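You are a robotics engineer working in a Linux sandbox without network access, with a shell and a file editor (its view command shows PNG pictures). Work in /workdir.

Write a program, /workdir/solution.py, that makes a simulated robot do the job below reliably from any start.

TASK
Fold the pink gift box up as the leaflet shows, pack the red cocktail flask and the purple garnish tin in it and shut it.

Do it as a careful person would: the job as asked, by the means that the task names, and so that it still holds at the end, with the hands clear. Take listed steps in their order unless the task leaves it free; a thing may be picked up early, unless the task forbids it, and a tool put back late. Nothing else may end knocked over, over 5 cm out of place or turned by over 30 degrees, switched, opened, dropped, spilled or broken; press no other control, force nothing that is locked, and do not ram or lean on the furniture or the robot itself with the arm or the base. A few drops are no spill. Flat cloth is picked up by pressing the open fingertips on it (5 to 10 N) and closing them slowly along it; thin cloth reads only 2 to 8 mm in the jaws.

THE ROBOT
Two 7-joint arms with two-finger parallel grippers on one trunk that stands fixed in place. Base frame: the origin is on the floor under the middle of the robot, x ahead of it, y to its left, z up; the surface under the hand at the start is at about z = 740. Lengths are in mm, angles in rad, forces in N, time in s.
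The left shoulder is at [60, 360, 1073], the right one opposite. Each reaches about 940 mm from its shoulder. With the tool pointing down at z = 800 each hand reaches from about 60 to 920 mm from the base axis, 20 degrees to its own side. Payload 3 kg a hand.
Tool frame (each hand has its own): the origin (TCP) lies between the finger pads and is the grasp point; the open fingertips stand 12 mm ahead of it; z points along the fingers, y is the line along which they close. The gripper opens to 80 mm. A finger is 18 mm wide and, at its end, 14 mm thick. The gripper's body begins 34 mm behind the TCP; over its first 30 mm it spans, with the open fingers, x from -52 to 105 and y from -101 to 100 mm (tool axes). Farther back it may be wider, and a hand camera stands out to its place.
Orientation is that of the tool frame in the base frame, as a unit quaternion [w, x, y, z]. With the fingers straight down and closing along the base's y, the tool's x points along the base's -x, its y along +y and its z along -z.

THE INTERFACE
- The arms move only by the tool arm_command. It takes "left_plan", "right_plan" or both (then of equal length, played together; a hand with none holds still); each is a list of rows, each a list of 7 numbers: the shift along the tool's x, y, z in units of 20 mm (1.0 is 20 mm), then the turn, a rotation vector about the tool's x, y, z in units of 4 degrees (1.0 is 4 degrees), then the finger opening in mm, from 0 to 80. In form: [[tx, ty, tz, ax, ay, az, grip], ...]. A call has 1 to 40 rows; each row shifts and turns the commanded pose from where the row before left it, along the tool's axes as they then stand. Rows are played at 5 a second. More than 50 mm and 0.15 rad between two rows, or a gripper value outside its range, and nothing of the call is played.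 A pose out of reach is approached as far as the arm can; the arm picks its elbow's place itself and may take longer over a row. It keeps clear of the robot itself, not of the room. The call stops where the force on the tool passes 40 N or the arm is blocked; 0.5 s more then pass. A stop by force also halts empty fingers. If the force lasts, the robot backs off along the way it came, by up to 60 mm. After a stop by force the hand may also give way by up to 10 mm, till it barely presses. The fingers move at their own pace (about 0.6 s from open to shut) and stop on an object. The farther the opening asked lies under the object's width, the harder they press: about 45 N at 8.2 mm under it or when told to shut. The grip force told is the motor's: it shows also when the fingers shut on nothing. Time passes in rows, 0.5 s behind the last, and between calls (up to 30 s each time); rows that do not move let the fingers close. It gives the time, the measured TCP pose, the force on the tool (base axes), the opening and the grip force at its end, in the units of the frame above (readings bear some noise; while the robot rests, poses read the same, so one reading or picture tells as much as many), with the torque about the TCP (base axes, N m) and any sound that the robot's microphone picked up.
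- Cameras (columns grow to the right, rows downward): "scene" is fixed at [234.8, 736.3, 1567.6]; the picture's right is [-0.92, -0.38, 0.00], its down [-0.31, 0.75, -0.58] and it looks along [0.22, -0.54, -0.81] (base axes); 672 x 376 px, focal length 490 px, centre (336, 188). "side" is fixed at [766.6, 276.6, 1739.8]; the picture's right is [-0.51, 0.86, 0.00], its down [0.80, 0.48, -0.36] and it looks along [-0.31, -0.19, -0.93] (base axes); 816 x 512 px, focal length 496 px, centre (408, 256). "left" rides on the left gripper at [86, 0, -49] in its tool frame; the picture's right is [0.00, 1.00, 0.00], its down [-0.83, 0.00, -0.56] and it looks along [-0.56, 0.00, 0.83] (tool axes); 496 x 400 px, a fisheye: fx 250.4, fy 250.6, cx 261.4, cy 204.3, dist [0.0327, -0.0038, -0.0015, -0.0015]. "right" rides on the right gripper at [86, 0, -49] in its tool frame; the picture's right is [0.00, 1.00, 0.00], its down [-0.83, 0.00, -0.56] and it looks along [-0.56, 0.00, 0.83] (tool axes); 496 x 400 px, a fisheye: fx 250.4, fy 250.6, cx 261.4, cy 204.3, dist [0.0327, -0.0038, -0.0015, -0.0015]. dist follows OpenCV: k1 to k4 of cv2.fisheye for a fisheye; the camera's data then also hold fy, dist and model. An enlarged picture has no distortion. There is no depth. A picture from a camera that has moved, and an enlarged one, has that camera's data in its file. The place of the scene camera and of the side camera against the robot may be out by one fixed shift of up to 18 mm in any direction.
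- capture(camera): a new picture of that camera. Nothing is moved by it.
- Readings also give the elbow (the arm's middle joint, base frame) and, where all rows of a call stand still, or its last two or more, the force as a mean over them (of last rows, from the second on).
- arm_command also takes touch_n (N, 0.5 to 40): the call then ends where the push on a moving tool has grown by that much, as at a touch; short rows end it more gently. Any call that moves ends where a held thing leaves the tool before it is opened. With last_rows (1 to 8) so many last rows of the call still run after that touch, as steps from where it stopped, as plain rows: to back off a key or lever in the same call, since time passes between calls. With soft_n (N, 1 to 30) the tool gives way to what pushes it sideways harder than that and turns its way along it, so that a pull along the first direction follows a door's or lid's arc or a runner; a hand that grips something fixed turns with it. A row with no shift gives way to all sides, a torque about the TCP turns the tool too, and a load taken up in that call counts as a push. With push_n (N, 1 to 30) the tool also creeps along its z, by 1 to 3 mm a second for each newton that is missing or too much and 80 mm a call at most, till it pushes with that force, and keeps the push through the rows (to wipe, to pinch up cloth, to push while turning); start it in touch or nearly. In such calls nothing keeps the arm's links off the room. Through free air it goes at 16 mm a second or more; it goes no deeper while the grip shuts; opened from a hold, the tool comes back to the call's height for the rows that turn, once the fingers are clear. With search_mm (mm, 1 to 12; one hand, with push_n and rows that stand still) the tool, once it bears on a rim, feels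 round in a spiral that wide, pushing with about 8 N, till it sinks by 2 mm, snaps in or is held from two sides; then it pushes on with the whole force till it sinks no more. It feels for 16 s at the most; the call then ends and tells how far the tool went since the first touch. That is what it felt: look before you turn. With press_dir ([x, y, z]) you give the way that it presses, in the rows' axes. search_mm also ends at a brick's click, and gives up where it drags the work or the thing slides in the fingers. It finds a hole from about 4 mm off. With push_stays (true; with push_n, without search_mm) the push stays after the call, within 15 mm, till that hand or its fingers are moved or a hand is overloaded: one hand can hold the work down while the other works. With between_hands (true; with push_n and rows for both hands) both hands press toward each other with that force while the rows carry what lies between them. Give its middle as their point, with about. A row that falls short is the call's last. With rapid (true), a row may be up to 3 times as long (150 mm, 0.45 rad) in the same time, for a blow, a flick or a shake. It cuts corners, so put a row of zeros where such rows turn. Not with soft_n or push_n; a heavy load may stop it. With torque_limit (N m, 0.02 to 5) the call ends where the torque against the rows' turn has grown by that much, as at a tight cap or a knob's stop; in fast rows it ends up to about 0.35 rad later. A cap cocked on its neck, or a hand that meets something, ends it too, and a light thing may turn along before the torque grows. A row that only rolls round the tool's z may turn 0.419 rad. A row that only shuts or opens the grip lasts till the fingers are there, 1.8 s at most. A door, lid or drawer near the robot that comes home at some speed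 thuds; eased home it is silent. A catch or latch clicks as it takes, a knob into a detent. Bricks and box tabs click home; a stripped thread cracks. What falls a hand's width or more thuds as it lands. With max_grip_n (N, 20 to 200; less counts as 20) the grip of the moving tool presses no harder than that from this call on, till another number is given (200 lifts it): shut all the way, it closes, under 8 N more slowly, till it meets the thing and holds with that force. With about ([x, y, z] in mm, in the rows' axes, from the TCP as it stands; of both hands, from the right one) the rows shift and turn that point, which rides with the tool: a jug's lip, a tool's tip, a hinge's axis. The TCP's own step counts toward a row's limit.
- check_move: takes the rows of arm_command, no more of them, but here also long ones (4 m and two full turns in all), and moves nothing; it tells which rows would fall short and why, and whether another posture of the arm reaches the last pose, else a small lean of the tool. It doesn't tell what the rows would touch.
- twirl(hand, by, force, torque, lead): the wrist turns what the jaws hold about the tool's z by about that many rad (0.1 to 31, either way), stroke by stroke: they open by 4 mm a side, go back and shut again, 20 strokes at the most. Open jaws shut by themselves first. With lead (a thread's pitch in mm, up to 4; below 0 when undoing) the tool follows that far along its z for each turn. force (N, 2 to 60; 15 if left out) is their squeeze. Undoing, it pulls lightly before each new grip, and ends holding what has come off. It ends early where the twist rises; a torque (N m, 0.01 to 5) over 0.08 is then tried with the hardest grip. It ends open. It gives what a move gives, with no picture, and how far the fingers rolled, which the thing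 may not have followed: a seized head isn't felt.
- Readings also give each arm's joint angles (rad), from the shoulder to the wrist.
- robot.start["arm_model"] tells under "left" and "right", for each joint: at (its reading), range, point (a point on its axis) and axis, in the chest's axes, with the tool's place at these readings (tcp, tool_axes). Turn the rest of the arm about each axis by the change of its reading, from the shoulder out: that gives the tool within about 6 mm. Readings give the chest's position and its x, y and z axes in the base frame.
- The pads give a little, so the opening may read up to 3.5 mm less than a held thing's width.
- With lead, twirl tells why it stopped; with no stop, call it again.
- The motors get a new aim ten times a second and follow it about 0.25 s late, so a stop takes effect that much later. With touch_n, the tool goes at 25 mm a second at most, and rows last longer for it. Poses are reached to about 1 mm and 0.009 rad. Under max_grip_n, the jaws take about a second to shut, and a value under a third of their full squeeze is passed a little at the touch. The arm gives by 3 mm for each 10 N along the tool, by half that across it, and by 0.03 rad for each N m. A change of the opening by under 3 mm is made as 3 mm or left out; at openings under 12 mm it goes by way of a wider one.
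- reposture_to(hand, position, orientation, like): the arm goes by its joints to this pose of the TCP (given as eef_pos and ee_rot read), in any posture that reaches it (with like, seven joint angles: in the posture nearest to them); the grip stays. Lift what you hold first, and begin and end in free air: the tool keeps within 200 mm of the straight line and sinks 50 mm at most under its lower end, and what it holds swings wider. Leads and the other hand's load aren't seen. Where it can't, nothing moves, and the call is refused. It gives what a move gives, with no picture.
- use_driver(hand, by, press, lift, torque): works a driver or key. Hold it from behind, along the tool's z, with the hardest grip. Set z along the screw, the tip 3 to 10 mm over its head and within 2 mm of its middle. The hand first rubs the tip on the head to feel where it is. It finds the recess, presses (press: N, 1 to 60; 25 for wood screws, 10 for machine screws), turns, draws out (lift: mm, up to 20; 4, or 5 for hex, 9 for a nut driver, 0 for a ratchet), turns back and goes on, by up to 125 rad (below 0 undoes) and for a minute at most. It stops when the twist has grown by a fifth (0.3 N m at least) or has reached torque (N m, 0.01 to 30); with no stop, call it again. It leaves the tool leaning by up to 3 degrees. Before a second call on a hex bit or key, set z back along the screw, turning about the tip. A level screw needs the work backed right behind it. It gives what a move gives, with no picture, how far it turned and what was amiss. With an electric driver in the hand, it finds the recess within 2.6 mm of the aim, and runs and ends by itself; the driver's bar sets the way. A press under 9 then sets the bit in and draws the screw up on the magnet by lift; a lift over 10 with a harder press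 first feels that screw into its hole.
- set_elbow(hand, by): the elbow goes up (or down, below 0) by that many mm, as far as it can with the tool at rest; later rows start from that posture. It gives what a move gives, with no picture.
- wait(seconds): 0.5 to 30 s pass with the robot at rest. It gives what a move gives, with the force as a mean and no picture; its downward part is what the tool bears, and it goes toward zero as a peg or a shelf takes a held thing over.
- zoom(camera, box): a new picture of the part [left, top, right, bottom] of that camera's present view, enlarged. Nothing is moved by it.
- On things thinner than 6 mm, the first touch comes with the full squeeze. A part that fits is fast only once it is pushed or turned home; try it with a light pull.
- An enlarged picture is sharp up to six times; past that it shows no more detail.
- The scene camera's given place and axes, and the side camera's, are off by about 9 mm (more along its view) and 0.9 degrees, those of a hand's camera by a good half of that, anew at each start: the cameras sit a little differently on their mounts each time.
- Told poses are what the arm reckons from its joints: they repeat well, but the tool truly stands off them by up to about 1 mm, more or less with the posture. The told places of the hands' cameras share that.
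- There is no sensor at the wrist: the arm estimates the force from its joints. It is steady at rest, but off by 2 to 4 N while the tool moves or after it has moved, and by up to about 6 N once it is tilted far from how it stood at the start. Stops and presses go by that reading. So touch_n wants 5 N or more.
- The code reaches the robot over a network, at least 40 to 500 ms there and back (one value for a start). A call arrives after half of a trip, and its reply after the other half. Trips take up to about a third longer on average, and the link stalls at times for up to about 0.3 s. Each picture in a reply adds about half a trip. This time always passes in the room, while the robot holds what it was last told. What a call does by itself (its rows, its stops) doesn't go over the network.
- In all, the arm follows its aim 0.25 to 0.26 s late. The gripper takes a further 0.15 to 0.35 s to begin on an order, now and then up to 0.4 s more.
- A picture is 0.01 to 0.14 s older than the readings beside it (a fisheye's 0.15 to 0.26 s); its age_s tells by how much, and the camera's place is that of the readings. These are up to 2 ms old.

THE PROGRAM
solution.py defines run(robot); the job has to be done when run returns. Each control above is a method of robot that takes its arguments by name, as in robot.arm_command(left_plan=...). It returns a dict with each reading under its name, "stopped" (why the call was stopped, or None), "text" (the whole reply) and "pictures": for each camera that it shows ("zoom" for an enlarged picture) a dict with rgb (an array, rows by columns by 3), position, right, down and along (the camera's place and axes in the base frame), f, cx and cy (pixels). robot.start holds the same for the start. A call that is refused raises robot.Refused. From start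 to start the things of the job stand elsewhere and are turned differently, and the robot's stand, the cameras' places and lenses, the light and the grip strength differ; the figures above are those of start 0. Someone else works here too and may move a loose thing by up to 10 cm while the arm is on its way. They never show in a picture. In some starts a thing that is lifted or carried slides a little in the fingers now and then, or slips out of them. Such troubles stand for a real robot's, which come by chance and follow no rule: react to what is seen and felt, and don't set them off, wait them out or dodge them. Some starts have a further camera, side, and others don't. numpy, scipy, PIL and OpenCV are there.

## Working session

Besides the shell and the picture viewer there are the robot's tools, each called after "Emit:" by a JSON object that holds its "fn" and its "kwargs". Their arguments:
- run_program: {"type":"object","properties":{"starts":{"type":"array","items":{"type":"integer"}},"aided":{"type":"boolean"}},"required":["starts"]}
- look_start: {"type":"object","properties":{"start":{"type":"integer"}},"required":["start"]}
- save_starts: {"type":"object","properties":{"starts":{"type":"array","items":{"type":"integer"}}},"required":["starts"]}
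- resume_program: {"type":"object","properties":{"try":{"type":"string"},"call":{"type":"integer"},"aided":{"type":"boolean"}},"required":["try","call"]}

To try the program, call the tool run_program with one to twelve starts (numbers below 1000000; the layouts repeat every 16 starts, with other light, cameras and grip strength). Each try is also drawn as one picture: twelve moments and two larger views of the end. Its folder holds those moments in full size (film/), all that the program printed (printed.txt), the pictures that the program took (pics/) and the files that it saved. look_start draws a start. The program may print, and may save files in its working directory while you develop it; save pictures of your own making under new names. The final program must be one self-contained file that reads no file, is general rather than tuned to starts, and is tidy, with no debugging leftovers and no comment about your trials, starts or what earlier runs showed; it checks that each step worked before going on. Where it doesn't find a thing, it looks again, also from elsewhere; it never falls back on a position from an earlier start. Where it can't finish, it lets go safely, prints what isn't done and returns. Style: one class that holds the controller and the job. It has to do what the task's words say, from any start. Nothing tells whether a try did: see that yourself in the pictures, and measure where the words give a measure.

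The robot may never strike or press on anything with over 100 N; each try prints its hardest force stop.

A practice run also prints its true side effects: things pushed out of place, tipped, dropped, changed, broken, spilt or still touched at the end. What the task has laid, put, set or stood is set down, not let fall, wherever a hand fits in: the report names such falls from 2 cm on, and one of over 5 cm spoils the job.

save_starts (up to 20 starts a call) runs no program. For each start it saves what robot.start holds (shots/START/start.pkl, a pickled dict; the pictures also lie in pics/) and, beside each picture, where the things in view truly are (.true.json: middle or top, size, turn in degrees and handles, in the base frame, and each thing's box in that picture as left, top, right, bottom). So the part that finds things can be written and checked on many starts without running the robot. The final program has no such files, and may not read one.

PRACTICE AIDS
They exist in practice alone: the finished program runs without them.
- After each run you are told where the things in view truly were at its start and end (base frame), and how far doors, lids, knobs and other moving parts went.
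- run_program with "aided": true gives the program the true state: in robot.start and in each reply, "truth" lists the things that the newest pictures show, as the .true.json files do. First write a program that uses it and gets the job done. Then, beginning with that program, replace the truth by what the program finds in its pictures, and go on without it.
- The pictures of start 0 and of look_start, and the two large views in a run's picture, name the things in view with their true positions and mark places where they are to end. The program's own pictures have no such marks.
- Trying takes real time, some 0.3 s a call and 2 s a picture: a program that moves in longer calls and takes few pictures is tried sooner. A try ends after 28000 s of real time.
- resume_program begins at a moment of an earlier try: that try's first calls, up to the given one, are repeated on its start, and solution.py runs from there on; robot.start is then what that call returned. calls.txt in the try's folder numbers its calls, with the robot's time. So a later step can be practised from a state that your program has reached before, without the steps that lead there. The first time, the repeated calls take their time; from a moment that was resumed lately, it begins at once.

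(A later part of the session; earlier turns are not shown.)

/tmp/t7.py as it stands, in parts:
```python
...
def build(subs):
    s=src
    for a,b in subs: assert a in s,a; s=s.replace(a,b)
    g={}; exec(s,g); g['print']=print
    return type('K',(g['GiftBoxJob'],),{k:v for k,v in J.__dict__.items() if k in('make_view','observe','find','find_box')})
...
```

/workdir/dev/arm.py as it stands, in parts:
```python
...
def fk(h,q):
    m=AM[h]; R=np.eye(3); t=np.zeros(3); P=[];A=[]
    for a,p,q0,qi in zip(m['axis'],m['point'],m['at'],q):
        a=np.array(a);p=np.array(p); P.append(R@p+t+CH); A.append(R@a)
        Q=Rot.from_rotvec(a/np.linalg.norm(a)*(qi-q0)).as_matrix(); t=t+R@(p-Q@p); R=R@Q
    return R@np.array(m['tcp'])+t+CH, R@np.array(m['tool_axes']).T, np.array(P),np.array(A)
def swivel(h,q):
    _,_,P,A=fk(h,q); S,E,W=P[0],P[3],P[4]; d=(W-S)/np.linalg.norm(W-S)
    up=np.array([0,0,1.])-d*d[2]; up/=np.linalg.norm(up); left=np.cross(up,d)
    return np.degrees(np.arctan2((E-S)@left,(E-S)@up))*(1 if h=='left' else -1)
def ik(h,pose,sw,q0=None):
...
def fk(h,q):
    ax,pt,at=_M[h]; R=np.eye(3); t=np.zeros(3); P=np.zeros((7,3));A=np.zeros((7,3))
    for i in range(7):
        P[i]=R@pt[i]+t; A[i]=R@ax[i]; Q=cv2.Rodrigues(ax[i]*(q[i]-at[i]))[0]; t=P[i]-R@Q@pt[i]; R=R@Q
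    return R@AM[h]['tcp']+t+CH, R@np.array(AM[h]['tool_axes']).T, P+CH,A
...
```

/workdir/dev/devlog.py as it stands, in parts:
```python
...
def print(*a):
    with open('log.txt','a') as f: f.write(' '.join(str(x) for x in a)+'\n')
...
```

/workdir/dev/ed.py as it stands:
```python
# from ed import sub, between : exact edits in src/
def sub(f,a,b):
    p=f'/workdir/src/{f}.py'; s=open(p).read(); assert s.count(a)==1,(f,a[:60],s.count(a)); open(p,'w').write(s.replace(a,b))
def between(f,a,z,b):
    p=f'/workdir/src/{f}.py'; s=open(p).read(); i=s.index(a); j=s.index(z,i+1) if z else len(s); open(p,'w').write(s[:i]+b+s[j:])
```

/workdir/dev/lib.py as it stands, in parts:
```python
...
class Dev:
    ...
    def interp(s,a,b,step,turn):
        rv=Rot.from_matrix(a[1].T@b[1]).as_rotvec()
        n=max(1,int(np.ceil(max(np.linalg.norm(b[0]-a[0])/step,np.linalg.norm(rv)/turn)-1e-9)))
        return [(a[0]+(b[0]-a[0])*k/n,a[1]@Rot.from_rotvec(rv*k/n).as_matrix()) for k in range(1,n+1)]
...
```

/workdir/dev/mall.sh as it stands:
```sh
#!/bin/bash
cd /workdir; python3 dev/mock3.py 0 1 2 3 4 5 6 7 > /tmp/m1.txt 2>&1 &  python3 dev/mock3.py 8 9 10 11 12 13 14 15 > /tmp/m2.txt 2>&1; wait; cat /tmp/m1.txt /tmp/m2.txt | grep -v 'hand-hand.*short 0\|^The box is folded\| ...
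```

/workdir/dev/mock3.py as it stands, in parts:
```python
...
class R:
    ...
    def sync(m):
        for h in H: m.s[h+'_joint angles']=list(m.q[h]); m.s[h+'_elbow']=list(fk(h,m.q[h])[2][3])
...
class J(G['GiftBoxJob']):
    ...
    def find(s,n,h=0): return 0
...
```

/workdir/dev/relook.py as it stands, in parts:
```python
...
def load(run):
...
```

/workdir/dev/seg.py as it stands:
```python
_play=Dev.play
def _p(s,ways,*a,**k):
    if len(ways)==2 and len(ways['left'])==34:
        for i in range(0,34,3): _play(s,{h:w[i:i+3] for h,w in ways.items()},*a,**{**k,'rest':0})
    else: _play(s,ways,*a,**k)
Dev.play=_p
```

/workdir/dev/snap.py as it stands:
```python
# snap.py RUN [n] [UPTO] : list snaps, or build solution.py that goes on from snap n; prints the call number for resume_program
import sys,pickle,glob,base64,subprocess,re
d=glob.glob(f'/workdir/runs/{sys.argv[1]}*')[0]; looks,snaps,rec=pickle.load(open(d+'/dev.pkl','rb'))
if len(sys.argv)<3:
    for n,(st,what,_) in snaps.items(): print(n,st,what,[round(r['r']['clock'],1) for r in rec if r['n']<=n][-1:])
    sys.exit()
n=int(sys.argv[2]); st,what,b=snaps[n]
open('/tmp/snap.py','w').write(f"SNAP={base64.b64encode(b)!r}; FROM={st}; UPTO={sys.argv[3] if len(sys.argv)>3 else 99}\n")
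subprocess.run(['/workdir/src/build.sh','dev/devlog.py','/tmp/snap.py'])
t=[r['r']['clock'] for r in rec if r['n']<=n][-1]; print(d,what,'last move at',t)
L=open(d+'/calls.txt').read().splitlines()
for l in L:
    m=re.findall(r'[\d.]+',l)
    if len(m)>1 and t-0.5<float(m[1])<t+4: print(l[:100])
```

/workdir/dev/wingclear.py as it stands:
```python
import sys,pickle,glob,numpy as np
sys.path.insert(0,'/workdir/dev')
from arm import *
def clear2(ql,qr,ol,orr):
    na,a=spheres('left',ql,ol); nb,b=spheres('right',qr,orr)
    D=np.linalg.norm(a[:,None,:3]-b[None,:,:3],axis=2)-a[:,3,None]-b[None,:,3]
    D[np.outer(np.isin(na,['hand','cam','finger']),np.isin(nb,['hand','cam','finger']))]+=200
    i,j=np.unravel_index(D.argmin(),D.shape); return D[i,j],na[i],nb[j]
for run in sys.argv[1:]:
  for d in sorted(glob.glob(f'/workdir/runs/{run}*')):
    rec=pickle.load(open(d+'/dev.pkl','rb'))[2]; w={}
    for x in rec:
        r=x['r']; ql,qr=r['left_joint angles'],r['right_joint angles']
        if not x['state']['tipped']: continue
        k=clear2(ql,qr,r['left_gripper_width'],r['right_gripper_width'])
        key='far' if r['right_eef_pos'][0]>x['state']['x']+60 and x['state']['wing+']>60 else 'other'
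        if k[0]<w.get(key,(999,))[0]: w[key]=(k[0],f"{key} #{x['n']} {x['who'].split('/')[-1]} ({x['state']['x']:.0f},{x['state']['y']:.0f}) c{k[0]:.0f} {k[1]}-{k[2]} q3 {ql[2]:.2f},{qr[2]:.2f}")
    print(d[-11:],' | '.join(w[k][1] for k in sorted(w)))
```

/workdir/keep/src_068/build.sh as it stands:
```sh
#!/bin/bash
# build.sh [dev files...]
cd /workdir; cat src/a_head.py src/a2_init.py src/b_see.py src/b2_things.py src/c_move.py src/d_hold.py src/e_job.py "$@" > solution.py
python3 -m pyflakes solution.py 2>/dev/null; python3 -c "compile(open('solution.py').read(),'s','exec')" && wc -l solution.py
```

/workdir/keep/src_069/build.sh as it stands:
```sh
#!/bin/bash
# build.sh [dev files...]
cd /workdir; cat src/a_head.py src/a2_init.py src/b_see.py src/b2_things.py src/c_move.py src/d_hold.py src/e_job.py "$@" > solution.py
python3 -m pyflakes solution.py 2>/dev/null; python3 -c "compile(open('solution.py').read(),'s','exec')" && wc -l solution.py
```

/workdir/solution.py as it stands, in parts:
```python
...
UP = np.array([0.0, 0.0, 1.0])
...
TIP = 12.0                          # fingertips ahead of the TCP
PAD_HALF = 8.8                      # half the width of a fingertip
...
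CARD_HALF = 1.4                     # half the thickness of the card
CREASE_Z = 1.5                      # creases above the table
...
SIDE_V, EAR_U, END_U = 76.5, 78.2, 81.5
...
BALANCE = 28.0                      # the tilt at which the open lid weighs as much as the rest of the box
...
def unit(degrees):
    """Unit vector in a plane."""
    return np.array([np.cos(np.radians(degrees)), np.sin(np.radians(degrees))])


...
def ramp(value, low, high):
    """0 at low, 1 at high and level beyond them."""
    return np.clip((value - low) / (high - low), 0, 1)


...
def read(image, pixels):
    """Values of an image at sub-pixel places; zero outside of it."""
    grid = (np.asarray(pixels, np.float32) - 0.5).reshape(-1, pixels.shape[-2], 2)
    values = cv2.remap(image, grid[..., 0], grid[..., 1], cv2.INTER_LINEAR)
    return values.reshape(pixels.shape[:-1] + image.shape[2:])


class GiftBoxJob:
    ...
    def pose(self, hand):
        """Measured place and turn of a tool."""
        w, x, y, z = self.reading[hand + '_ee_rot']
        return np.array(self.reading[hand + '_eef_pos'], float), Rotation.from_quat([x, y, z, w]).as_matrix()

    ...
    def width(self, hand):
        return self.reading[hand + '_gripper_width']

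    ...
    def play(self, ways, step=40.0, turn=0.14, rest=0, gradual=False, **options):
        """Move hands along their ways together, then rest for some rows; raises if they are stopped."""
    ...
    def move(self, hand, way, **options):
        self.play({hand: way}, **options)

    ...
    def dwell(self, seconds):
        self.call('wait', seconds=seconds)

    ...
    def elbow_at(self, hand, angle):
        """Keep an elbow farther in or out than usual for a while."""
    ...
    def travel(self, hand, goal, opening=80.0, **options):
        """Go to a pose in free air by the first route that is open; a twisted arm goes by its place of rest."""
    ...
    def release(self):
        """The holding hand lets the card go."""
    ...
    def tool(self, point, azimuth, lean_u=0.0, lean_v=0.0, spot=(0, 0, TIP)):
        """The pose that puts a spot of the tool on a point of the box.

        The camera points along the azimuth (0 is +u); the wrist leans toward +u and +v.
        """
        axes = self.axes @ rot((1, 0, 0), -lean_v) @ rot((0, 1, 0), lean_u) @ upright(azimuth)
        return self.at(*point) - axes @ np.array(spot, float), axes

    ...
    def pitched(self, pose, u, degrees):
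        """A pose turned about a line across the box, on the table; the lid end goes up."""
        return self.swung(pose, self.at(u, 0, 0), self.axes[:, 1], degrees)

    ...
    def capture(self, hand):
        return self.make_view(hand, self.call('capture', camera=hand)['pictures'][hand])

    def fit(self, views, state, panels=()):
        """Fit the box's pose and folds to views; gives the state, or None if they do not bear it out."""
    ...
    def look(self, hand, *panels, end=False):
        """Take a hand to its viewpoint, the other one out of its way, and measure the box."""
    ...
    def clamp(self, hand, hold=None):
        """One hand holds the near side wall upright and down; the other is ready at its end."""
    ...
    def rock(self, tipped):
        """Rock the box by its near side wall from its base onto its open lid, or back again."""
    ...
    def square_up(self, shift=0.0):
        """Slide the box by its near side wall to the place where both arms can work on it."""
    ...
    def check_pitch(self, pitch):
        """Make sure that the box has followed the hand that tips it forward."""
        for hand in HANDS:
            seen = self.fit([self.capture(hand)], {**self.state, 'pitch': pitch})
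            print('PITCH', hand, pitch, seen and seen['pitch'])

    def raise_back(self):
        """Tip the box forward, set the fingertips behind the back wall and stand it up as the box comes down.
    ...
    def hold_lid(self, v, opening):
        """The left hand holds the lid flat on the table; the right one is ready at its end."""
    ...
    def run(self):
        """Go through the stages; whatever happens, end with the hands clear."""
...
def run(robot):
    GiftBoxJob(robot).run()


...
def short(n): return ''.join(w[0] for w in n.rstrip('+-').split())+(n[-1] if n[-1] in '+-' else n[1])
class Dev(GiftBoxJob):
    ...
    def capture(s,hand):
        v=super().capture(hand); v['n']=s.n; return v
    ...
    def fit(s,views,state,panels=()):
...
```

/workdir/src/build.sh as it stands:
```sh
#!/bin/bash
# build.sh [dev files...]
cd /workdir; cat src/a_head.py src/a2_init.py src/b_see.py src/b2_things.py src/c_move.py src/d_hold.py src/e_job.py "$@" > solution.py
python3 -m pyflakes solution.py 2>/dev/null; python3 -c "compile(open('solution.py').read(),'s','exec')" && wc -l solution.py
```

```bash
cd /workdir && cut -c1-150 runs/071_start95/log.txt | head -40; python3 dev/trace.py 071_start95 333 358 -b | cut -c1-210; python3 dev/wingclear.py 071
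```

```text
== #320 make room
[555] #323 flask (array([ 793.8, -240.9]), 239) ([793.0, -240.0, 749.0], 238.0, 0)
[555] #324 tin (array([ 605., -246.]), 360) ([604.0, -243.0, 748.0], -74.0, 0)
== #324 raise the back wall
[560] #327 clamp r n158 0.99 (601,156,90) e[-0.2 -1.2  0. ] s+90/89
[565] #330 pinch_side l n79 0.99 (601,157,90) e[-0.6  0.2  0.2] 
[570] #335 clamp r n148 0.99 (602,155,90) e[ 0.3 -1.5 -0.1] 
[580] #340 check_pitch l n12 0.75 FAILED T(601,193,89) fr90 ri88 in91 s+90 fe+90 be+79 s-89 fe-90 be-80
PITCH left 42.300000000000004 None
[580] #341 check_pitch r n129 1.00 (601,158,89) e[ -0.8 -34.3   0.1] 
PITCH right 42.300000000000004 40.40473149779206
[593] #343 check_pitch l n12 0.86 FAILED T(601,185,91) fr90 ri88 in91 s+90 fe+90 be+79 fe-90 be-80
PITCH left 42.300000000000004 None
[593] #344 check_pitch r n52 0.96 (601,160,89) e[  0.1 -25.8  -1.2] 
PITCH right 42.300000000000004 41.33799640997986
[650] #364 raise_back r n198 0.99 (603,154,90) e[-0.  -2.6  0. ] ri90/82 in90/97 ba41/40 be+79/86
== #364 fold in a wing
[656] #368 rock r n196 0.98 (603,154,90) e[-0.2 -2.1 -0.1] ri90/82 in90/97 ba41
[656] #369 clamp r n197 0.98 (603,154,90) e[-0.1 -2.  -0.1] ri90/82 in90/97 s+91/90
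[660] #372 pinch_side l n93 0.97 (602,155,90) e[-0.2 -1.2 -0. ] ri90/82 in90/97 be+79/86
[666] #377 clamp r n174 0.97 (602,154,90) e[-0.2 -2.3  0.1] ri90/82 in90/97 be+79/86
[676] #383 rock r n197 0.99 (602,155,90) e[ 0.6 12.6 -0.3] ri90/82 in90/97 ba34/35 be+79/86
[680] #386 hold_lid r n136 1.00 (601,153,90) e[-0.9 15.   0.2] ri90/82 in90/97 be+79/86
[688] #389 press l n90 1.00 (603,155,90) e[1.3 9.7 0.1] ri90/82 in90/97 be+79/86
[695] #394 hold_lid r n106 1.00 (600,153,90) e[-1.2  8.1  0. ] ri90/82 in90/97 be+79/86
[740] #408 crease_wing r n135 1.00 (597,153,92) e[-1.9  7.7  0.3] ri90/82 in90/97 w+93/90 be+79/86 w-1/0
== #408 fold in a wing
[740] #409 hold_lid r n138 1.00 (597,153,92) e[-1.8  7.6  0.3] ri90/82 in90/97 be+79/86
[744] #412 press l n81 1.00 (599,155,92) e[0.  9.2 0.1] ri90/82 in90/97 be+79/86
[751] #417 hold_lid r n100 1.00 (598,154,92) e[-1.2  8.2  0.2] ri90/82 in90/97 be+79/86
[811] #441 crease_wing r n117 1.00 (600,153,91) e[-2.   8.1  0.1] ri90/82 in90/97 w+93/90 be+79/85 w-93/93
== #441 fold in the flap
[811] #442 hold_lid r n120 1.00 (600,153,91) e[-1.6  8.1  0. ] ri90/82 in90/97 be+79/85
[815] #445 press l n68 1.00 (603,154,91) e[ 1.3 13.1 -0.3] ri90/82 in90/97 be+79/85
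[823] #450 hold_lid r n76 1.00 (600,152,91) e[-2.5 11.5  0.1] ri90/82 in90/97
[850] #463 crease_flap r n120 1.00 (600,153,91) e[-2.3 11.1  0.1] ri90/82 in90/97 fl48/47
== #463 set the box on its base
[862] #468 rock r n212 1.00 (602,154,90) e[ 0.1 15.5 -0.4] ri90/82 in90/97 ba34
[862] #469 clamp r n221 1.00 (603,154,90) e[ 0.3 15.7 -0.5] ri91/82 in90/97 s+91/90
[867] #473 pinch_side l n81 0.93 (607,154,91) e[ 4.5 11.7  0.1] ri91/82 in90/97
#333 569 swing_side/_p l[-0.8 76.5 31.4] F[ 1  0 -1] g2.8 r[-201.4   19.8  140.1] F[-1  1  0] g79.8 T(601,157,90) fr90 ri88 in91 s+89 fe+90 be+79 s-89 fe-90 be-80 
#334 570 swing_side/_p l[-1.4 75.7 31.5] F[1 3 9] g2.8 d[-0.3 -0.7  4. ] r[-201.4   20.   140.3] F[-1  1  0] g79.8 T(602,157,90) 
#337 574 travel/_p l[ 0.6 76.8 31.4] F[1 2 8] g2.8 d[-0.4 -0.9  3.9] r[-345.   -20.1  169.9] F[0 1 0] g79.8 s+90 
#338 576 raise_back/_p l[ 0.6 76.7 31.4] F[1 2 8] g2.8 d[-0.4 -1.   3.9] r[-345.1  -20.   170.2] F[ 0  0 -2] g79.8 T(602,157,89) 
#339 580 raise_back/_p l[43.1 77.6 78.5] F[-1  0  0] g2.8 r[-344.8  -20.   169.9] F[ 0 -1 -1] g79.8 T(601,193,89) 
#342 593 raise_back/_p l[43.1 77.6 78.4] F[-1  0  0] g2.8 r[-74.2 -21.3 129.7] F[-3  1 -2] g79.8 T(601,185,91) 
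#345 595 raise_back/_p l[40.2 77.4 76.6] F[ 0 -1 -1] g2.8 r[-78.8 -21.4 126.5] F[ 0  1 -1] g79.8 T(601,184,91) 
#346 597 raise_back/_p l[35.4 77.5 74.2] F[ 1  0 -1] g2.8 r[-83.2 -21.1 120.8] F[ 0  0 -3] g79.8 T(601,174,90) ba10 
#347 598 raise_back/_p l[30.8 77.2 71.1] F[2 0 1] g2.8 r[-88.5 -21.7 114.1] F[-3  0 -1] g79.8 T(602,171,90) ba14 li5 
#348 599 raise_back/_p l[26.7 77.1 68. ] F[5 0 4] g2.8 d[ 1.3 -0.6  2.1] r[-92.5 -21.6 107.4] F[-3 -1 -2] g79.8 d[-1.6 -1.6 -0.3] T(602,168,90) ba19 li8 s+89 
#349 601 raise_back/_p l[23.4 77.  65.1] F[8 1 5] g2.8 d[ 2.3 -0.6  3.1] r[-96.6 -22.1 100.1] F[-7 -2 -2] g79.6 d[-3.3 -2.2 -0.1] T(603,166,90) fr89 ba21 li14 be+80 be-81 
#350 602 raise_back/_p l[20.  76.6 61.7] F[7 2 9] g2.8 d[ 2.9 -1.1  3.9] r[-99.3 -23.4  92.2] F[-10  -2  -2] g79.6 d[-4.4 -3.5 -0.1] T(603,165,91) fr90 ri84 in95 ba25 li18 s+88 be+81 s-88 
#351 603 raise_back/_p l[14.  76.7 55.7] F[2 0 4] g2.8 d[ 0.5 -1.   2.5] r[-96.  -21.2  83.9] F[-2 -1 -2] g79.8 T(603,161,90) ri82 in97 ba46 li7 s+89 be+86 s-89 be-86 
#352 605 raise_back/_p l[10.6 76.9 51. ] F[ 3 -2  3] g2.8 d[ 0.5 -0.9  2.4] r[-95.8 -20.6  75.8] F[-4  1  0] g79.8 T(602,159,90) ba56 li5 be+87 be-87 
#353 606 raise_back/_p l[ 7.2 77.1 45.8] F[3 0 4] g2.8 d[ 0.2 -0.7  2.1] r[-95.  -21.1  66.1] F[-4  0  0] g79.8 T(602,159,91) ba65 s+90 be+88 be-88 
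#354 607 raise_back/_p l[ 4.6 76.6 40.2] F[2 1 4] g2.8 d[ 0.4 -1.1  2.2] r[-92.4 -21.1  56. ] F[-4 -2 -3] g79.8 T(602,158,90) ba75 be+89 
#355 609 raise_back/_p l[ 1.9 76.5 33.7] F[2 0 6] g2.8 d[ 0.  -1.2  3.5] r[-90.6 -21.   45.6] F[-2 -1 -2] g79.8 ba85 be-89 
#356 610 raise_back/_p l[ 1.  76.3 31.4] F[ 0 -2  8] g2.8 d[-0.1 -1.4  3.9] r[-88.6 -21.1  43.1] F[-3 -1  0] g79.8 T(603,158,90) ba89 be+90 be-90 
#357 636 raise_back/dwell l[ 1.  76.3 31.3] F[ 0 -2  8] g2.8 d[-0.  -1.4  3.8] r[-89.5 -20.7  42.6] F[-3 -1  1] g79.8 T(602,158,90) ba88 
#358 642 raise_back/_p l[ 0.7 76.2 31.3] F[-1 -2  7] g2.8 d[-0.3 -1.5  3.8] r[-345.8  -21.3  170.5] F[-1  1 -1] g79.8 T(602,157,90) ba40 be+86 fe-90 be-85 
071_start95 far #428 _p (598,154) c27 motor-motor q3 0.41,1.12 | other #400 _p (600,153) c27 motor-l6 q3 0.29,0.18
```

```bash
cd /workdir && python3 dev/trace.py 071_start95 376 384 | cut -c1-170; python3 dev/trace.py 071_start95 417 440 -c | cut -c1-150 | grep -v fold/; tail -12 runs/071_start95/log.txt | cut -c1-120; python3 - <<'E'
import pickle
for x in pickle.load(open('/workdir/runs/071_start95/dev.pkl','rb'))[2]:
    if x['control']=='set_elbow': print(x['n'],x['r']['right_elbow'],x['r']['right_joint angles'],x['r']['stopped'])
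E
```

```text
#376 666 swing_side/_p l[42.6 76.4 33.1] F[ 0  3 10] g2.8 d[ 0.6 -0.1  4. ] T(603,156,90) fr90 ri82 in97 ba40 s+90 fe+90 be+86 s-89 fe-90 be-85 
#378 671 rock/_p l[ 5.6 76.8 96.8] F[ 0 -1 -3] g2.8 T(602,142,90) ba36 li4 be-84 
#379 672 let_go/_p l[ 5.7 76.8 97.8] F[-1  0 -2] g2.8 T(602,143,90) 
#380 674 grip/_p l[ 6.2 77.1 97.7] F[-1  1 -2] g35.6 T(602,142,90) ba35 li3 
#381 675 let_go/_p l[ -2.7  77.4 192.2] F[ 0 -1 -1] g35.6  
#382 676 elbow_at/straighten l[ -2.2  77.5 191.8] F[-1 -1  0] g35.6  
#418 754 crease_wing/_p r[-369.7 -119.8  139.9] F[0 1 1] g79.8 c109 motor-motor T(599,145,92) ri82 in97 ba35 s+90 w+90 fe+90 be+86 s-89 be-84 
#419 755 elbow_low/straighten r[-369.9 -119.9  140.8] F[ 1  0 -1] g79.8 c116 motor-motor  
#420 757 elbow_low/straighten r[-370.4 -119.7  141.1] F[0 1 0] g79.8 c124 motor-motor  
#421 758 elbow_low/straighten r[-370.3 -119.   141.4] F[1 1 1] g79.8 c126 motor-motor  
#422 759 elbow_low/straighten r[-370.3 -118.7  141.8] F[0 0 0] g79.8 c127 motor-motor  
#423 761 __enter__/elbow_low r[-371.  -118.6  142.2] F[ 0 -1 -1] g79.8 c145 cam-cam  
#425 764 travel/_p r[-238.8 -130.4    6.1] F[ 0  1 -1] g23.7 c34 motor-motor  
#426 767 prise/_p r[-239.5 -131.6    0.9] F[-1  0  6] g23.7 d[-0.  -0.5  3.1] c36 motor-motor  
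#427 770 prise/_p r[-241.2 -125.8    2.9] F[  3 -16   0] g23.9 d[-1.7 -5.1  1.6] c33 motor-motor T(600,145,91) 
#428 772 prise/_p r[-243.  -110.8   30.8] F[ -2 -11   1] g23.2 d[-3.  -4.4  3.6] c27 motor-motor T(601,144,91) w-47 
#432 799 crease_wing/_p r[-370.4 -121.8  139.6] F[ 0 -1 -2] g79.8 c146 cam-cam  
#433 800 elbow_at/straighten r[-370.  -122.1  139.9] F[ 1  1 -1] g79.8 c141 motor-motor  
#434 802 elbow_at/straighten r[-369.2 -122.6  139.8] F[ 0  1 -1] g79.8 c132 motor-motor  
#435 803 elbow_at/straighten r[-369.1 -123.2  139.6] F[0 1 0] g79.8 c124 motor-motor  
#436 804 elbow_at/straighten r[-368.4 -123.7  139.1] F[0 2 1] g79.8 c116 motor-motor  
#437 806 elbow_at/straighten r[-368.5 -124.6  139.5] F[-1  1  0] g79.8 c114 motor-motor  
#438 807 rise/_p l[-200.3   45.3   97.4] F[-1 -1 -1] g0.0 c105 motor-motor  
#440 811 travel/_p r[-390.3   39.9  139.5] F[1 1 0] g79.8 c67 cam-hand  
[823] #450 hold_lid r n76 1.00 (600,152,91) e[-2.5 11.5  0.1] ri90/82 in90/97
[850] #463 crease_flap r n120 1.00 (600,153,91) e[-2.3 11.1  0.1] ri90/82 in90/97 fl48/47
== #463 set the box on its base
[862] #468 rock r n212 1.00 (602,154,90) e[ 0.1 15.5 -0.4] ri90/82 in90/97 ba34
[862] #469 clamp r n221 1.00 (603,154,90) e[ 0.3 15.7 -0.5] ri91/82 in90/97 s+91/90
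[867] #473 pinch_side l n81 0.93 (607,154,91) e[ 4.5 11.7  0.1] ri91/82 in90/97
[873] #478 clamp r n207 1.00 (608,155,91) e[ 0.3 11.8 -0. ] ri91/82 in90/97
[894] #493 rock r n257 0.99 (609,155,91) e[-0.1 -0.9  0. ] ri91/82 in90/97 ba34
== #493 press the front wall home
[899] #496 press l n105 1.00 (608,156,91) e[-0.5  0.  -0. ] ri91/82 in90/97
The box is folded, packed and shut.
END 919.5 T(609,156,91) fr90 ri90 ba34 fl47 w+90 fe+90 be+85 w-93
423 [349.0, -504.2, 1124.0] [-0.719, 1.382, 1.466, 1.562, -1.381, 1.468, 0.791] None
```

```bash
cd /workdir && cat > /tmp/e4.py <<'E'
import sys; sys.path.insert(0,'/workdir/dev')
from ed import sub,between
between('d_hold',"    def check_pitch(self","    def hold_lid(self",'''    def raise_back(self):
        """Tip the box forward, set the fingertips behind the back wall and stand it up as the box comes down.

        A push on the lid would bend the lid's own crease instead. The wall lags
        behind the fingers until its crease gives, so meanwhile the hand slants
        further to keep its palm off the lid.
        """
        def held(pitch):
            return self.pitched((place + UP * 4 * ramp(pitch, 0, 6), axes), END_U, pitch)

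        def behind(angle, radius, slant=37.0):
            u, z = [-END_U, CREASE_Z] + radius * unit(180 - angle) + CARD_HALF * unit(270 - angle)
            return self.tool((u, -20, z), 180, angle - 90 - slant, spot=(-PAD_HALF, 0, TIP))
        self.release()
        self.rock(False)
        self.square_up()
        self.clamp('left', (0, 0, 5))
        place, axes = self.aim['left']
        angles = np.linspace(self.state['back'] - 3, 91, 34)
        pitches = np.interp(angles, (40, 91), (PITCH, 0))
        slants = np.interp(angles, (0, 42, 60, 91), (37, 59, 59, 37))
        right = [self.pitched(behind(angle, 46, slant), END_U, pitch)
                 for angle, slant, pitch in zip(angles, slants, pitches)]
        tipping = [held(pitch) for pitch in np.linspace(0, pitches[0], 16)]
        clear = [self.tool((-345, -20, 170), 180, lean) for lean in (-25, -75)]
        self.travel('right', clear[0])
        self.move('right', clear[1:])
        try:
            self.move('left', tipping, rest=1)
            seen = self.fit([self.capture('right')], {**self.state, 'pitch': pitches[0]})
            if seen is None or abs(seen['pitch'] - pitches[0]) > 6:
                raise RuntimeError('the box has slipped in the fingers')
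            self.move('right', right[:1], step=15, rest=1, touch_n=12)
            self.play({'left': [held(pitch) for pitch in pitches], 'right': right}, rest=1)
        except RuntimeError:    # out from under the lid first; then the box is set down, if it is still held
            self.move('right', clear[::-1], step=15)
            if self.width('left') > 1.2:
                self.move('left', tipping[cdist([self.aim['left'][0]], [pose[0] for pose in tipping]).argmin()::-1])
            raise
        self.dwell(25)
        way = [behind(*pose) for pose in ((78, 85), (65, 120), (55, 155), (45, 200))]
        self.move('right', way + clear[::-1], step=15)
        self.state['back'] = 42.0
        self.release()
        self.look('right', 'back')

''')
sub('a_head',"BALANCE = 28.0 ","PITCH = 42.0                        # how far the box is tipped forward to get behind its back wall\nBALANCE = 28.0 ")
between('d_hold',"        back = self.state['back']       # let go","        with self.elbow_at('left'","""        back = self.state['back'] - 2       # less what the lid sags
        past = (back + BALANCE) / 2 - 1     # let go here, it settles on the lid without bouncing back
        angles = np.linspace(0, -past - (0, 2, -2)[self.tries % 3] if tipped else back, 9)
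""")
sub('../dev/devlog',"            o+=' '+' '.join(f\"{short(n)}{r[n]:.0f}\"","            if r['pitch']: o+=f\" PITCH{r['pitch']:.1f}\"\n            o+=' '+' '.join(f\"{short(n)}{r[n]:.0f}\"")
E
python3 /tmp/e4.py && python3 dev/snap.py 070_start95 320 4 && cat dev/seg.py >> solution.py && cat >> solution.py <<'E'
def _stop(s,sv): raise IndexError('dev stop')
Dev.crease_wing=_stop
E
```

```text
1844 solution.py
/workdir/runs/070_start95 raise the back wall last move at 551.2
320 551.2 s arm_command
321 551.4 s check_move
322 554.6 s arm_command
323 554.8 s capture
```

Emit:
{"fn": "resume_program", "kwargs": {"try": "070_start95", "call": 320, "aided": true}}

```text
start 95: the program ran to its end; ended at 657 s after 46 calls; force stops 0; side effects: none; picture: runs/072_start95/film.png
truly, at the start (base frame, mm): pink gift box middle [686.0, 156.0, 741.0], turned 12.0 degrees; red cocktail flask middle [829.0, -237.0, 749.0], turned 148.0 degrees; pink gift box inside top [686.0, 158.0, 743.0], turned 12.0 degrees; purple garnish tin middle [604.0, -243.0, 748.0], turned -164.0 degrees; pink gift box back wall middle [665.0, 263.0, 741.0], turned to -0.0 degrees (shut 90.0, open 0.0); pink gift box left back ear middle [564.0, 241.0, 741.0], turned to 0.0 degrees (shut 90.0, open 0.0); pink gift box lid middle [644.0, 363.0, 741.0], turned to 0.0 degrees (shut 90.0, open 0.0); pink gift box right back ear middle [766.0, 282.0, 741.0], turned to 0.0 degrees (shut 90.0, open 0.0); pink gift box left side middle [585.0, 136.0, 741.0], turned to -0.0 degrees (shut 90.0, open 0.0); pink gift box left lid wing middle [553.0, 348.0, 741.0], turned to 0.0 degrees (shut 90.0, open 0.0); pink gift box right lid wing middle [734.0, 385.0, 741.0],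 turned to 0.0 degrees (shut 90.0, open 0.0); pink gift box right side middle [788.0, 177.0, 741.0], turned to -0.0 degrees (shut 90.0, open 0.0); pink gift box lid flap middle [625.0, 460.0, 741.0], turned to 0.0 degrees (shut 90.0, open 0.0); pink gift box front wall middle [708.0, 50.0, 741.0], turned to -0.0 degrees (shut 90.0, open 0.0); pink gift box left front ear middle [607.0, 31.0, 741.0], turned to -0.0 degrees (shut 90.0, open 0.0); leaflet middle [942.0, 326.0, 873.0], turned -87.0 degrees
truly, at the end (base frame, mm): pink gift box middle [602.0, 159.0, 741.0], turned 180.0 degrees; red cocktail flask middle [793.0, -240.0, 749.0], turned 148.0 degrees; pink gift box inside top [602.0, 157.0, 743.0], turned 180.0 degrees; purple garnish tin middle [604.0, -243.0, 748.0], turned -164.0 degrees; pink gift box lid flap middle [600.0, -100.0, 885.0], turned to 0.0 degrees (shut 90.0, open 0.0); pink gift box right lid wing middle [508.0, -26.0, 825.0], turned to 0.1 degrees (shut 90.0, open 0.0); pink gift box lid middle [601.0, -24.0, 823.0], turned to -0.0 degrees (shut 90.0, open 0.0); red oak chip tin middle [595.0, 620.0, 763.0], turned -90.0 degrees; pink gift box left lid wing middle [693.0, -27.0, 825.0], turned to 0.0 degrees (shut 90.0, open 0.0); oak smoker top middle [592.0, 713.0, 759.0], turned -90.0 degrees; pink gift box right back ear middle [554.0, 79.0, 768.0], turned to 85.8 degrees (shut 90.0, open 0.0); pink gift box wall top middle [602.0, 237.0, 795.0], turned to 81.7 degrees (shut 90.0, open 0.0); pink gift box right front ear middle [555.0, 237.0, 768.0], turned to 89.6 degrees (shut 90.0, open 0.0); pink gift box back wall middle [601.0, 56.0, 758.0], turned to 39.2 degrees (shut 90.0, open 0.0); blue almond dish middle [700.0,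 615.0, 754.0], turned -90.0 degrees; pink gift box front wall middle [602.0, 240.0, 768.0], turned to 89.5 degrees (shut 90.0, open 0.0)
truly, parts that move: pink gift box back wall turns from 90 (shut) to 0 (open) degrees: -0 at the start, -2.2 to 87.7 on the way, 39.2 at the end; pink gift box left back ear turns from 90 (shut) to 0 (open) degrees: 0 at the start, 0 to 89.4 on the way, 84.7 at the end; pink gift box lid turns from 90 (shut) to 0 (open) degrees: 0 at the start, -1 to 4.3 on the way, -0 at the end; pink gift box right back ear turns from 90 (shut) to 0 (open) degrees: 0 at the start, 0 to 89.5 on the way, 85.8 at the end; pink gift box left side turns from 90 (shut) to 0 (open) degrees: -0 at the start, -0 to 89.2 on the way, 88.7 at the end; pink gift box left lid wing turns from 90 (shut) to 0 (open) degrees: 0 at the start, 0 to 0 on the way, 0 at the end; pink gift box right lid wing turns from 90 (shut) to 0 (open) degrees: 0 at the start, 0 to 0.1 on the way, 0.1 at the end; pink gift box right side turns from 90 (shut) to 0 (open) degrees: -0 at the start, -0 to 89.9 on the way, 89.6 at the end
```

```bash
cd /workdir && grep -i 'pitch\|raise_back' runs/072_start95/log.txt | cut -c1-140; python3 dev/trace.py 072_start95 339 356 -b -c | cut -c1-210 | sed 's/ g2.8//; s/ g79..//; s/raise_back.//'
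```

```text
[580] #340 raise_back r n123 0.99 (601,159,90) e[ -0.7 -34.3   0.2] PITCH40.4 
[648] #361 raise_back r n201 0.98 (601,156,90) e[-0.3 -2.6  0.1] ri90/82 in90/97 ba40/39 be+79/86
#339 580 _p l[42.7 76.8 79. ] F[ 0 -2  1] r[-345.2  -19.9  169.5] F[-1  1 -1] c394 finger-finger T(602,193,90) fr90 ri88 in91 s+90 fe+90 be+79 s-89 fe-90 be-80 
#341 592 _p l[42.6 76.9 79. ] F[0 1 0] r[-75.5 -20.6 129.4] F[-2  2 -2] c128 finger-finger T(602,184,90) 
#342 593 _p l[42.6 76.8 79. ] F[0 0 0] r[-74.4 -20.9 132.9] F[ 0  0 -3] c127 finger-finger T(602,185,90) 
#343 595 _p l[43.  76.7 79.3] F[2 0 1] r[-69.9 -21.3 137.1] F[-3  0 -4] c126 finger-finger T(602,180,90) ba7 
#344 596 _p l[43.5 76.7 79.4] F[2 0 1] d[ 1.5 -0.4  1.4] r[-65.6 -21.6 141. ] F[-5  1 -5] d[-1.8 -1.6 -0.5] c124 finger-finger ba13 
#345 598 _p l[44.3 76.7 79.3] F[4 0 0] d[ 2.3 -0.3  1.2] r[-60.9 -21.8 144.2] F[-6  0 -4] d[-2.7 -1.8 -0.5] c122 finger-finger ba17 s+89 
#346 599 _p l[45.4 76.2 79.9] F[7 1 2] d[ 3.4 -0.7  1.8] r[-56.1 -22.1 146.9] F[-8 -1 -2] d[-3.9 -2.1 -0. ] c120 finger-finger T(603,181,90) ba19 be+80 
#347 600 _p l[40.5 75.8 77.5] F[9 0 4] d[ 4.4 -1.1  2.8] r[-62.6 -22.7 137.6] F[-8 -1 -3] d[-5.2 -2.7 -0.4] c118 finger-finger T(603,178,91) ba21 
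#348 601 _p l[32.6 75.6 72.9] F[12  2 11] d[ 5.4 -1.4  4.3] r[-74.4 -22.5 121.7] F[-11  -4  -1] d[-6.6 -2.6  0. ] c115 finger-finger T(604,173,91) fr89 ri87 in92 ba23 li4 be-81 
#349 603 _p l[23.5 75.7 65.7] F[7 0 7] d[ 4.  -1.3  4.4] r[-79.2 -21.7 105. ] F[-6 -1 -1] d[-2.9 -1.8  0.6] c107 finger-finger T(604,167,91) fr90 ri82 in97 ba42 be+85 s-88 be-85 
#350 604 _p l[14.1 75.6 57. ] F[ 4 -3  7] d[ 1.7 -1.3  3.7] r[-84.6 -20.8  87.2] F[-4  0  0] g80.0 c97 hand-finger T(603,161,90) ba60 be+87 s-89 be-87 
#351 605 _p l[ 8.1 75.5 47.6] F[ 3 -1  6] d[ 1.7 -1.5  3.3] r[-88.5 -20.9  67.9] F[-5  2  0] g80.0 c90 hand-finger T(603,159,90) ba72 be+88 be-88 
#352 607 _p l[ 2.7 76.1 36. ] F[ 2 -3  8] d[ 1.3 -0.9  3.6] r[-90.  -20.6  48.7] F[-4  1 -2] c81 l6-motor T(603,158,90) ba84 be+89 be-89 
#353 608 _p l[ 1.4 76.6 30.7] F[ 2 -1  6] d[ 1.3 -0.4  3.2] r[-89.7 -20.3  43.5] F[-3  0  0] c63 l6-motor T(602,158,90) ba88 li3 be+90 
#354 634 dwell l[ 1.  76.5 30.7] F[1 0 6] d[ 1.  -0.5  3.2] r[-89.7 -20.4  42.7] F[-3  0  0] c64 l6-motor s+90 
#355 640 _p l[ 0.9 76.2 30.7] F[0 1 7] d[ 0.9 -0.8  3.2] r[-346.4  -20.3  170.1] F[ 0  0 -1] c296 l6-motor ba39 be+86 be-85 
#356 641 let_go/_p l[ 1.7 76.9 30.7] F[-1 -1  0] r[-346.   -20.2  169.6] F[ 0  0 -1] c298 l6-motor T(601,159,90) 
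```

```bash
cd /workdir && cat > /tmp/e5.py <<'E'
import sys; sys.path.insert(0,'/workdir/dev')
from ed import sub,between
sub('d_hold',"""        angles = np.linspace(self.state['back'] - 3, 91, 34)
        pitches = np.interp(angles, (40, 91), (PITCH, 0))
        slants = np.interp(angles, (0, 42, 60, 91), (37, 59, 59, 37))
""","""        angles = np.linspace(self.state['back'] - 3, 93, 36)
        pitches = np.interp(angles, (48, 92), (PITCH, 0))
        slants = np.interp(angles, (0, 50, 68, 93), (37, 63, 63, 38))
""")
sub('d_hold',"def behind(angle, radius, slant=37.0):","def behind(angle, radius, slant=37):")
E
python3 /tmp/e5.py && python3 - <<'E'
import numpy as np
G={}; import subprocess; subprocess.run('/workdir/src/build.sh'); exec(open('/workdir/solution.py').read(),G)
import pickle
class R: start=pickle.load(open('/workdir/shots/0/start.pkl','rb'))
s=G['GiftBoxJob'](R); s.state.update(x=500,y=150,yaw=90); unit=G['unit']
for a in np.linspace(-3,93,17):
    p=np.interp(a,(48,92),(42,0)); sl=np.interp(a,(0,50,68,93),(37,63,63,38))
    u,z=[-81.5,1.5]+46*unit(180-a)+1.4*unit(270-a)
    P=s.pitched(s.tool((u,-20,z),180,a-90-sl,spot=(-8.8,0,12)),81.5,p)
    print(f'{a:.0f} pitch {p:.0f} lean {a-90-sl+p:.0f} camera bottom {min((P[0]+P[1]@[105,0,zz])[2] for zz in (-34,-64))-740:.0f}')
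E
dev/mall.sh
```

```text
1758 solution.py
-3 pitch 42 lean -88 camera bottom 26
3 pitch 42 lean -84 camera bottom 34
9 pitch 42 lean -81 camera bottom 40
15 pitch 42 lean -78 camera bottom 46
21 pitch 42 lean -75 camera bottom 53
27 pitch 42 lean -72 camera bottom 59
33 pitch 42 lean -69 camera bottom 64
39 pitch 42 lean -66 camera bottom 70
45 pitch 42 lean -63 camera bottom 75
51 pitch 39 lean -63 camera bottom 70
57 pitch 33 lean -63 camera bottom 57
63 pitch 28 lean -62 camera bottom 44
69 pitch 22 lean -61 camera bottom 31
75 pitch 16 lean -55 camera bottom 27
81 pitch 10 lean -48 camera bottom 22
87 pitch 5 lean -42 camera bottom 19
93 pitch 0 lean -35 camera bottom 20
   haul tin right z 45 n 10 from [-395.   78.] turn 0
   put right tin [ 580. -220.  755.] 0 False False
Traceback (most recent call last):
  File "/workdir/dev/mock3.py", line 93, in <module>
    r=R(st); j=J(r); j.no=int(st); j.run(); print("START",st,{n:round(j.lee[n]) for n in j.lee},'calls',r.n,'time',round(r.s['clock']),j.station,'reposture',r.dev if V else (len(r.dev),max(r.dev or [0]))); R.dev=[]
                                   ~~~~~^^
  File "<string>", line 1746, in run
  File "<string>", line 1720, in fold_back
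  File "<string>", line 1679, in step
  File "<string>", line 1221, in raise_back
  File "<string>", line 746, in fit
  File "<string>", line 367, in refine
  File "<string>", line 314, in match_edges
  File "<string>", line 273, in render
  File "<string>", line 228, in camera
TypeError: 'NoneType' object is not subscriptable
   haul flask right z 45 n 10 from [-277.  209.] turn 0
   put right flask [ 720. -200.  755.] -48 False False
   haul tin right z 45 n 10 from [-443.  -68.] turn 0
   put right tin [ 618. -220.  757.] 0 False False
Traceback (most recent call last):
  File "/workdir/dev/mock3.py", line 93, in <module>
    r=R(st); j=J(r); j.no=int(st); j.run(); print("START",st,{n:round(j.lee[n]) for n in j.lee},'calls',r.n,'time',round(r.s['clock']),j.station,'reposture',r.dev if V else (len(r.dev),max(r.dev or [0]))); R.dev=[]
                                   ~~~~~^^
  File "<string>", line 1746, in run
  File "<string>", line 1720, in fold_back
  File "<string>", line 1679, in step
  File "<string>", line 1221, in raise_back
  File "<string>", line 746, in fit
  File "<string>", line 367, in refine
  File "<string>", line 314, in match_edges
  File "<string>", line 273, in render
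  File "<string>", line 228, in camera
TypeError: 'NoneType' object is not subscriptable
```

```bash
cd /workdir && sed -n 1,93p dev/mock3.py | cut -c1-220 | grep -n "def \|reposture\|elbow" 
```

```text
10:def truth(s):
17:    def __init__(m,s):
20:    def pose(m,h):
22:    def sync(m):
23:        for h in H: m.s[h+'_joint angles']=list(m.q[h]); m.s[h+'_elbow']=list(fk(h,m.q[h])[2][3])
24:    def follow(m,plans):
35:    def note(m,worst,short,lim):
38:    def arm_command(m,left_plan=None,right_plan=None,**k):
49:    def reposture_to(m,hand,position,orientation,like):
56:    def check_move(m,**k):
63:    def wait(m,seconds): m.s['clock']+=seconds; return m.s
64:    def capture(m,camera): m.n+=1; return {**m.s,'pictures':m.start['pictures']}
66:    def survey(s):
71:    def choose_station(s):
73:    def make_view(s,h,p): return None
74:    def plan_view(s,*a): return np.ones((180,310))
75:    def observe(s,h,*p):
81:    def find(s,n,h=0): return 0
82:    def find_box(s,*p): s.park()
83:    def put(s,h,pose,o):
86:    def haul(s,h,n,g,c=()):
88:        def move(hand,way,**k): print('   haul',n,h,'z',round(max(w[0][2] for w in way)-752),'n',len(way),'from',((p0-s.at(0,0,0))@s.axes).round()[:2],'turn',round(s.heading(h,g[1])-s.heading(h,s.aim[h][1]))); mv(hand,wa
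90:    def pick(s,h,n,*a): s.cur=n; p=super().pick(h,n,*a); s.rel=s.things[n][1]-np.degrees(np.arctan2(p[1][1,0],p[1][0,0])); return p
93:    r=R(st); j=J(r); j.no=int(st); j.run(); print("START",st,{n:round(j.lee[n]) for n in j.lee},'calls',r.n,'time',round(r.s['clock']),j.station,'reposture',r.dev if V else (len(r.dev),max(r.dev or [0]))); R.dev=[]
```

```bash
cd /workdir && python3 - <<'E'
s=open('/workdir/dev/mock3.py').read()
s=s.replace("    def check_move(m,**k):","""    def set_elbow(m,hand,by):
        m.n+=1; q=m.q[hand]; p,M,P,_=fk(hand,q); z=P[3][2]+by; sw=swivel(hand,q)
        while fk(hand,q)[2][3][2]>z and sw<100: sw+=4; q=ik(hand,(p,M),sw,q)[0]
        m.q[hand]=q; m.sync(); return m.s
    def check_move(m,**k):""")
s=s.replace("    def find(s,n,h=0): return 0","    def find(s,n,h=0): return 0\n    def fit(s,v,st,p=()): return st")
open('/workdir/dev/mock3.py','w').write(s)
E
head -9 dev/mock3.py | cut -c1-160; dev/mall.sh | grep -v '^   haul\|^   put' | cut -c1-150
```

```text
# kinematic stand-in with joints and arm-arm clearance:  mock3.py [-v] starts...
import sys,pickle,json,traceback,numpy as np
sys.path.insert(0,'/workdir/dev')
from arm import *
G={}; exec(open('/workdir/solution.py').read(),G); G['print']=print
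V='-v' in sys.argv
np.set_printoptions(precision=2,suppress=True,linewidth=200)
H=('left','right')
EDGE={0:(360,-280),1:(410,-280),2:(410,-325),3:(460,-225),4:(510,-425),5:(460,-430),6:(410,-280),7:(510,-230),8:(410,-280),9:(460,-370),10:(460,-330),11:(410,-4
START 0 {'flask': 65, 'tin': -94} calls 540 time 935 [451.  150.3] reposture (80, 195)
  raise_far_side/square_up/pinch_side/approach/travel   14 upper-l6       sw[-6, -7] short 0 lim 0.22 l4
  fold_ear                                        8 motor-motor    sw[4, -11] short 0 lim 0.06 l4
  crease_flap/fold                               16 cam-hand       sw[11, 3] short 0 lim 0.22 r4
START 1 {'flask': -80, 'tin': 117} calls 518 time 905 [501.  165.3] reposture (61, 7)
  fold_ear                                        3 motor-motor    sw[5, -10] short 0 lim 0.14 l4
  crease_flap/fold                               16 cam-hand       sw[13, 4] short 0 lim 0.38 r4
START 2 {'flask': 34, 'tin': -55} calls 520 time 910 [501.  165.3] reposture (63, 7)
  fold_ear                                        3 motor-motor    sw[5, -10] short 0 lim 0.14 l4
  crease_flap/fold                               16 cam-hand       sw[13, 4] short 0 lim 0.38 r4
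START 3 {'flask': -95, 'tin': 161} calls 621 time 1003 [551.  180.3] reposture (71, 6)
  fold_ear                                        0 motor-motor    sw[12, -9] short 0 lim 0.26 l4
  crease_flap/fold                               16 cam-hand       sw[15, 4] short 0 lim 0.55 r4
START 4 {'flask': 115, 'tin': 154} calls 477 time 860 [601.   160.99] reposture (45, 6)
  fold_ear                                       -2 motor-motor    sw[12, -8] short 0 lim 0.44 l4
  crease_flap/fold                               16 cam-hand       sw[15, 5] short 0 lim 0.57 l7
START 5 {'flask': 129, 'tin': 155} calls 486 time 876 [551.  180.3] reposture (54, 6)
  raise_far_side/fold                            17 motor-l6       sw[3, 13] short 0 lim 0.47 l4
  fold_ear                                        0 motor-motor    sw[12, -9] short 0 lim 0.27 l4
  crease_flap/fold                               16 cam-hand       sw[15, 4] short 0 lim 0.56 r4
START 6 {'flask': -29, 'tin': -40} calls 555 time 958 [501.  165.3] reposture (73, 7)
  fold_ear                                        3 motor-motor    sw[5, -10] short 0 lim 0.14 l4
  crease_flap/fold                               16 cam-hand       sw[13, 4] short 0 lim 0.38 r4
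START 7 {'flask': 17, 'tin': -24} calls 526 time 911 [601.   160.99] reposture (44, 6)
  fold_ear                                       -2 motor-motor    sw[12, -8] short 0 lim 0.44 l4
  crease_flap/fold                               16 cam-hand       sw[15, 5] short 0 lim 0.57 l7
START 8 {'flask': -34, 'tin': 227} calls 559 time 947 [501.  165.3] reposture (65, 7)
  fold_ear                                        3 motor-motor    sw[5, -10] short 0 lim 0.14 l4
  crease_flap/fold                               16 cam-hand       sw[13, 4] short 0 lim 0.38 r4
START 9 {'flask': 82, 'tin': 117} calls 490 time 878 [551.  180.3] reposture (58, 6)
  fold_ear                                        0 motor-motor    sw[12, -9] short 0 lim 0.27 l4
  crease_flap/fold                               16 cam-hand       sw[15, 4] short 0 lim 0.56 r4
START 10 {'flask': 54, 'tin': 200} calls 488 time 873 [551.  180.3] reposture (56, 6)
  fold_ear                                        0 motor-motor    sw[12, -9] short 0 lim 0.27 l4
  crease_flap/fold                               16 cam-hand       sw[15, 4] short 0 lim 0.56 r4
START 11 {'flask': 146, 'tin': 148} calls 495 time 884 [501.  165.3] reposture (63, 7)
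  fold_ear                                        3 motor-motor    sw[5, -10] short 0 lim 0.14 l4
  crease_flap/fold                               16 cam-hand       sw[13, 4] short 0 lim 0.38 r4
START 12 {'flask': 237, 'tin': 59} calls 508 time 908 [451.  150.3] reposture (74, 203)
  fold_ear                                        8 motor-motor    sw[4, -11] short 0 lim 0.06 l4
  crease_flap/fold                               16 cam-hand       sw[11, 3] short 0 lim 0.22 r4
START 13 {'flask': -13, 'tin': 163} calls 541 time 946 [451.  150.3] reposture (82, 198)
  fold_ear                                        7 motor-motor    sw[3, -11] short 0 lim 0.06 l4
  crease_flap/fold                               16 cam-hand       sw[11, 3] short 0 lim 0.22 r4
START 14 {'flask': 132, 'tin': 288} calls 489 time 878 [551.  180.3] reposture (57, 6)
  raise_far_side/fold                            17 motor-l6       sw[3, 14] short 0 lim 0.47 l4
  fold_ear                                        0 motor-motor    sw[12, -9] short 0 lim 0.27 l4
  crease_flap/fold                               16 cam-hand       sw[15, 4] short 0 lim 0.56 r4
START 15 {'flask': 140, 'tin': 46} calls 526 time 932 [601.   160.99] reposture (44, 6)
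  raise_far_side/fold                            15 motor-l6       sw[2, 15] short 0 lim 0.41 r2
  fold_ear                                       -1 motor-motor    sw[13, -8] short 0 lim 0.43 l4
  crease_flap/fold                               16 cam-hand       sw[15, 5] short 0 lim 0.57 l7
```

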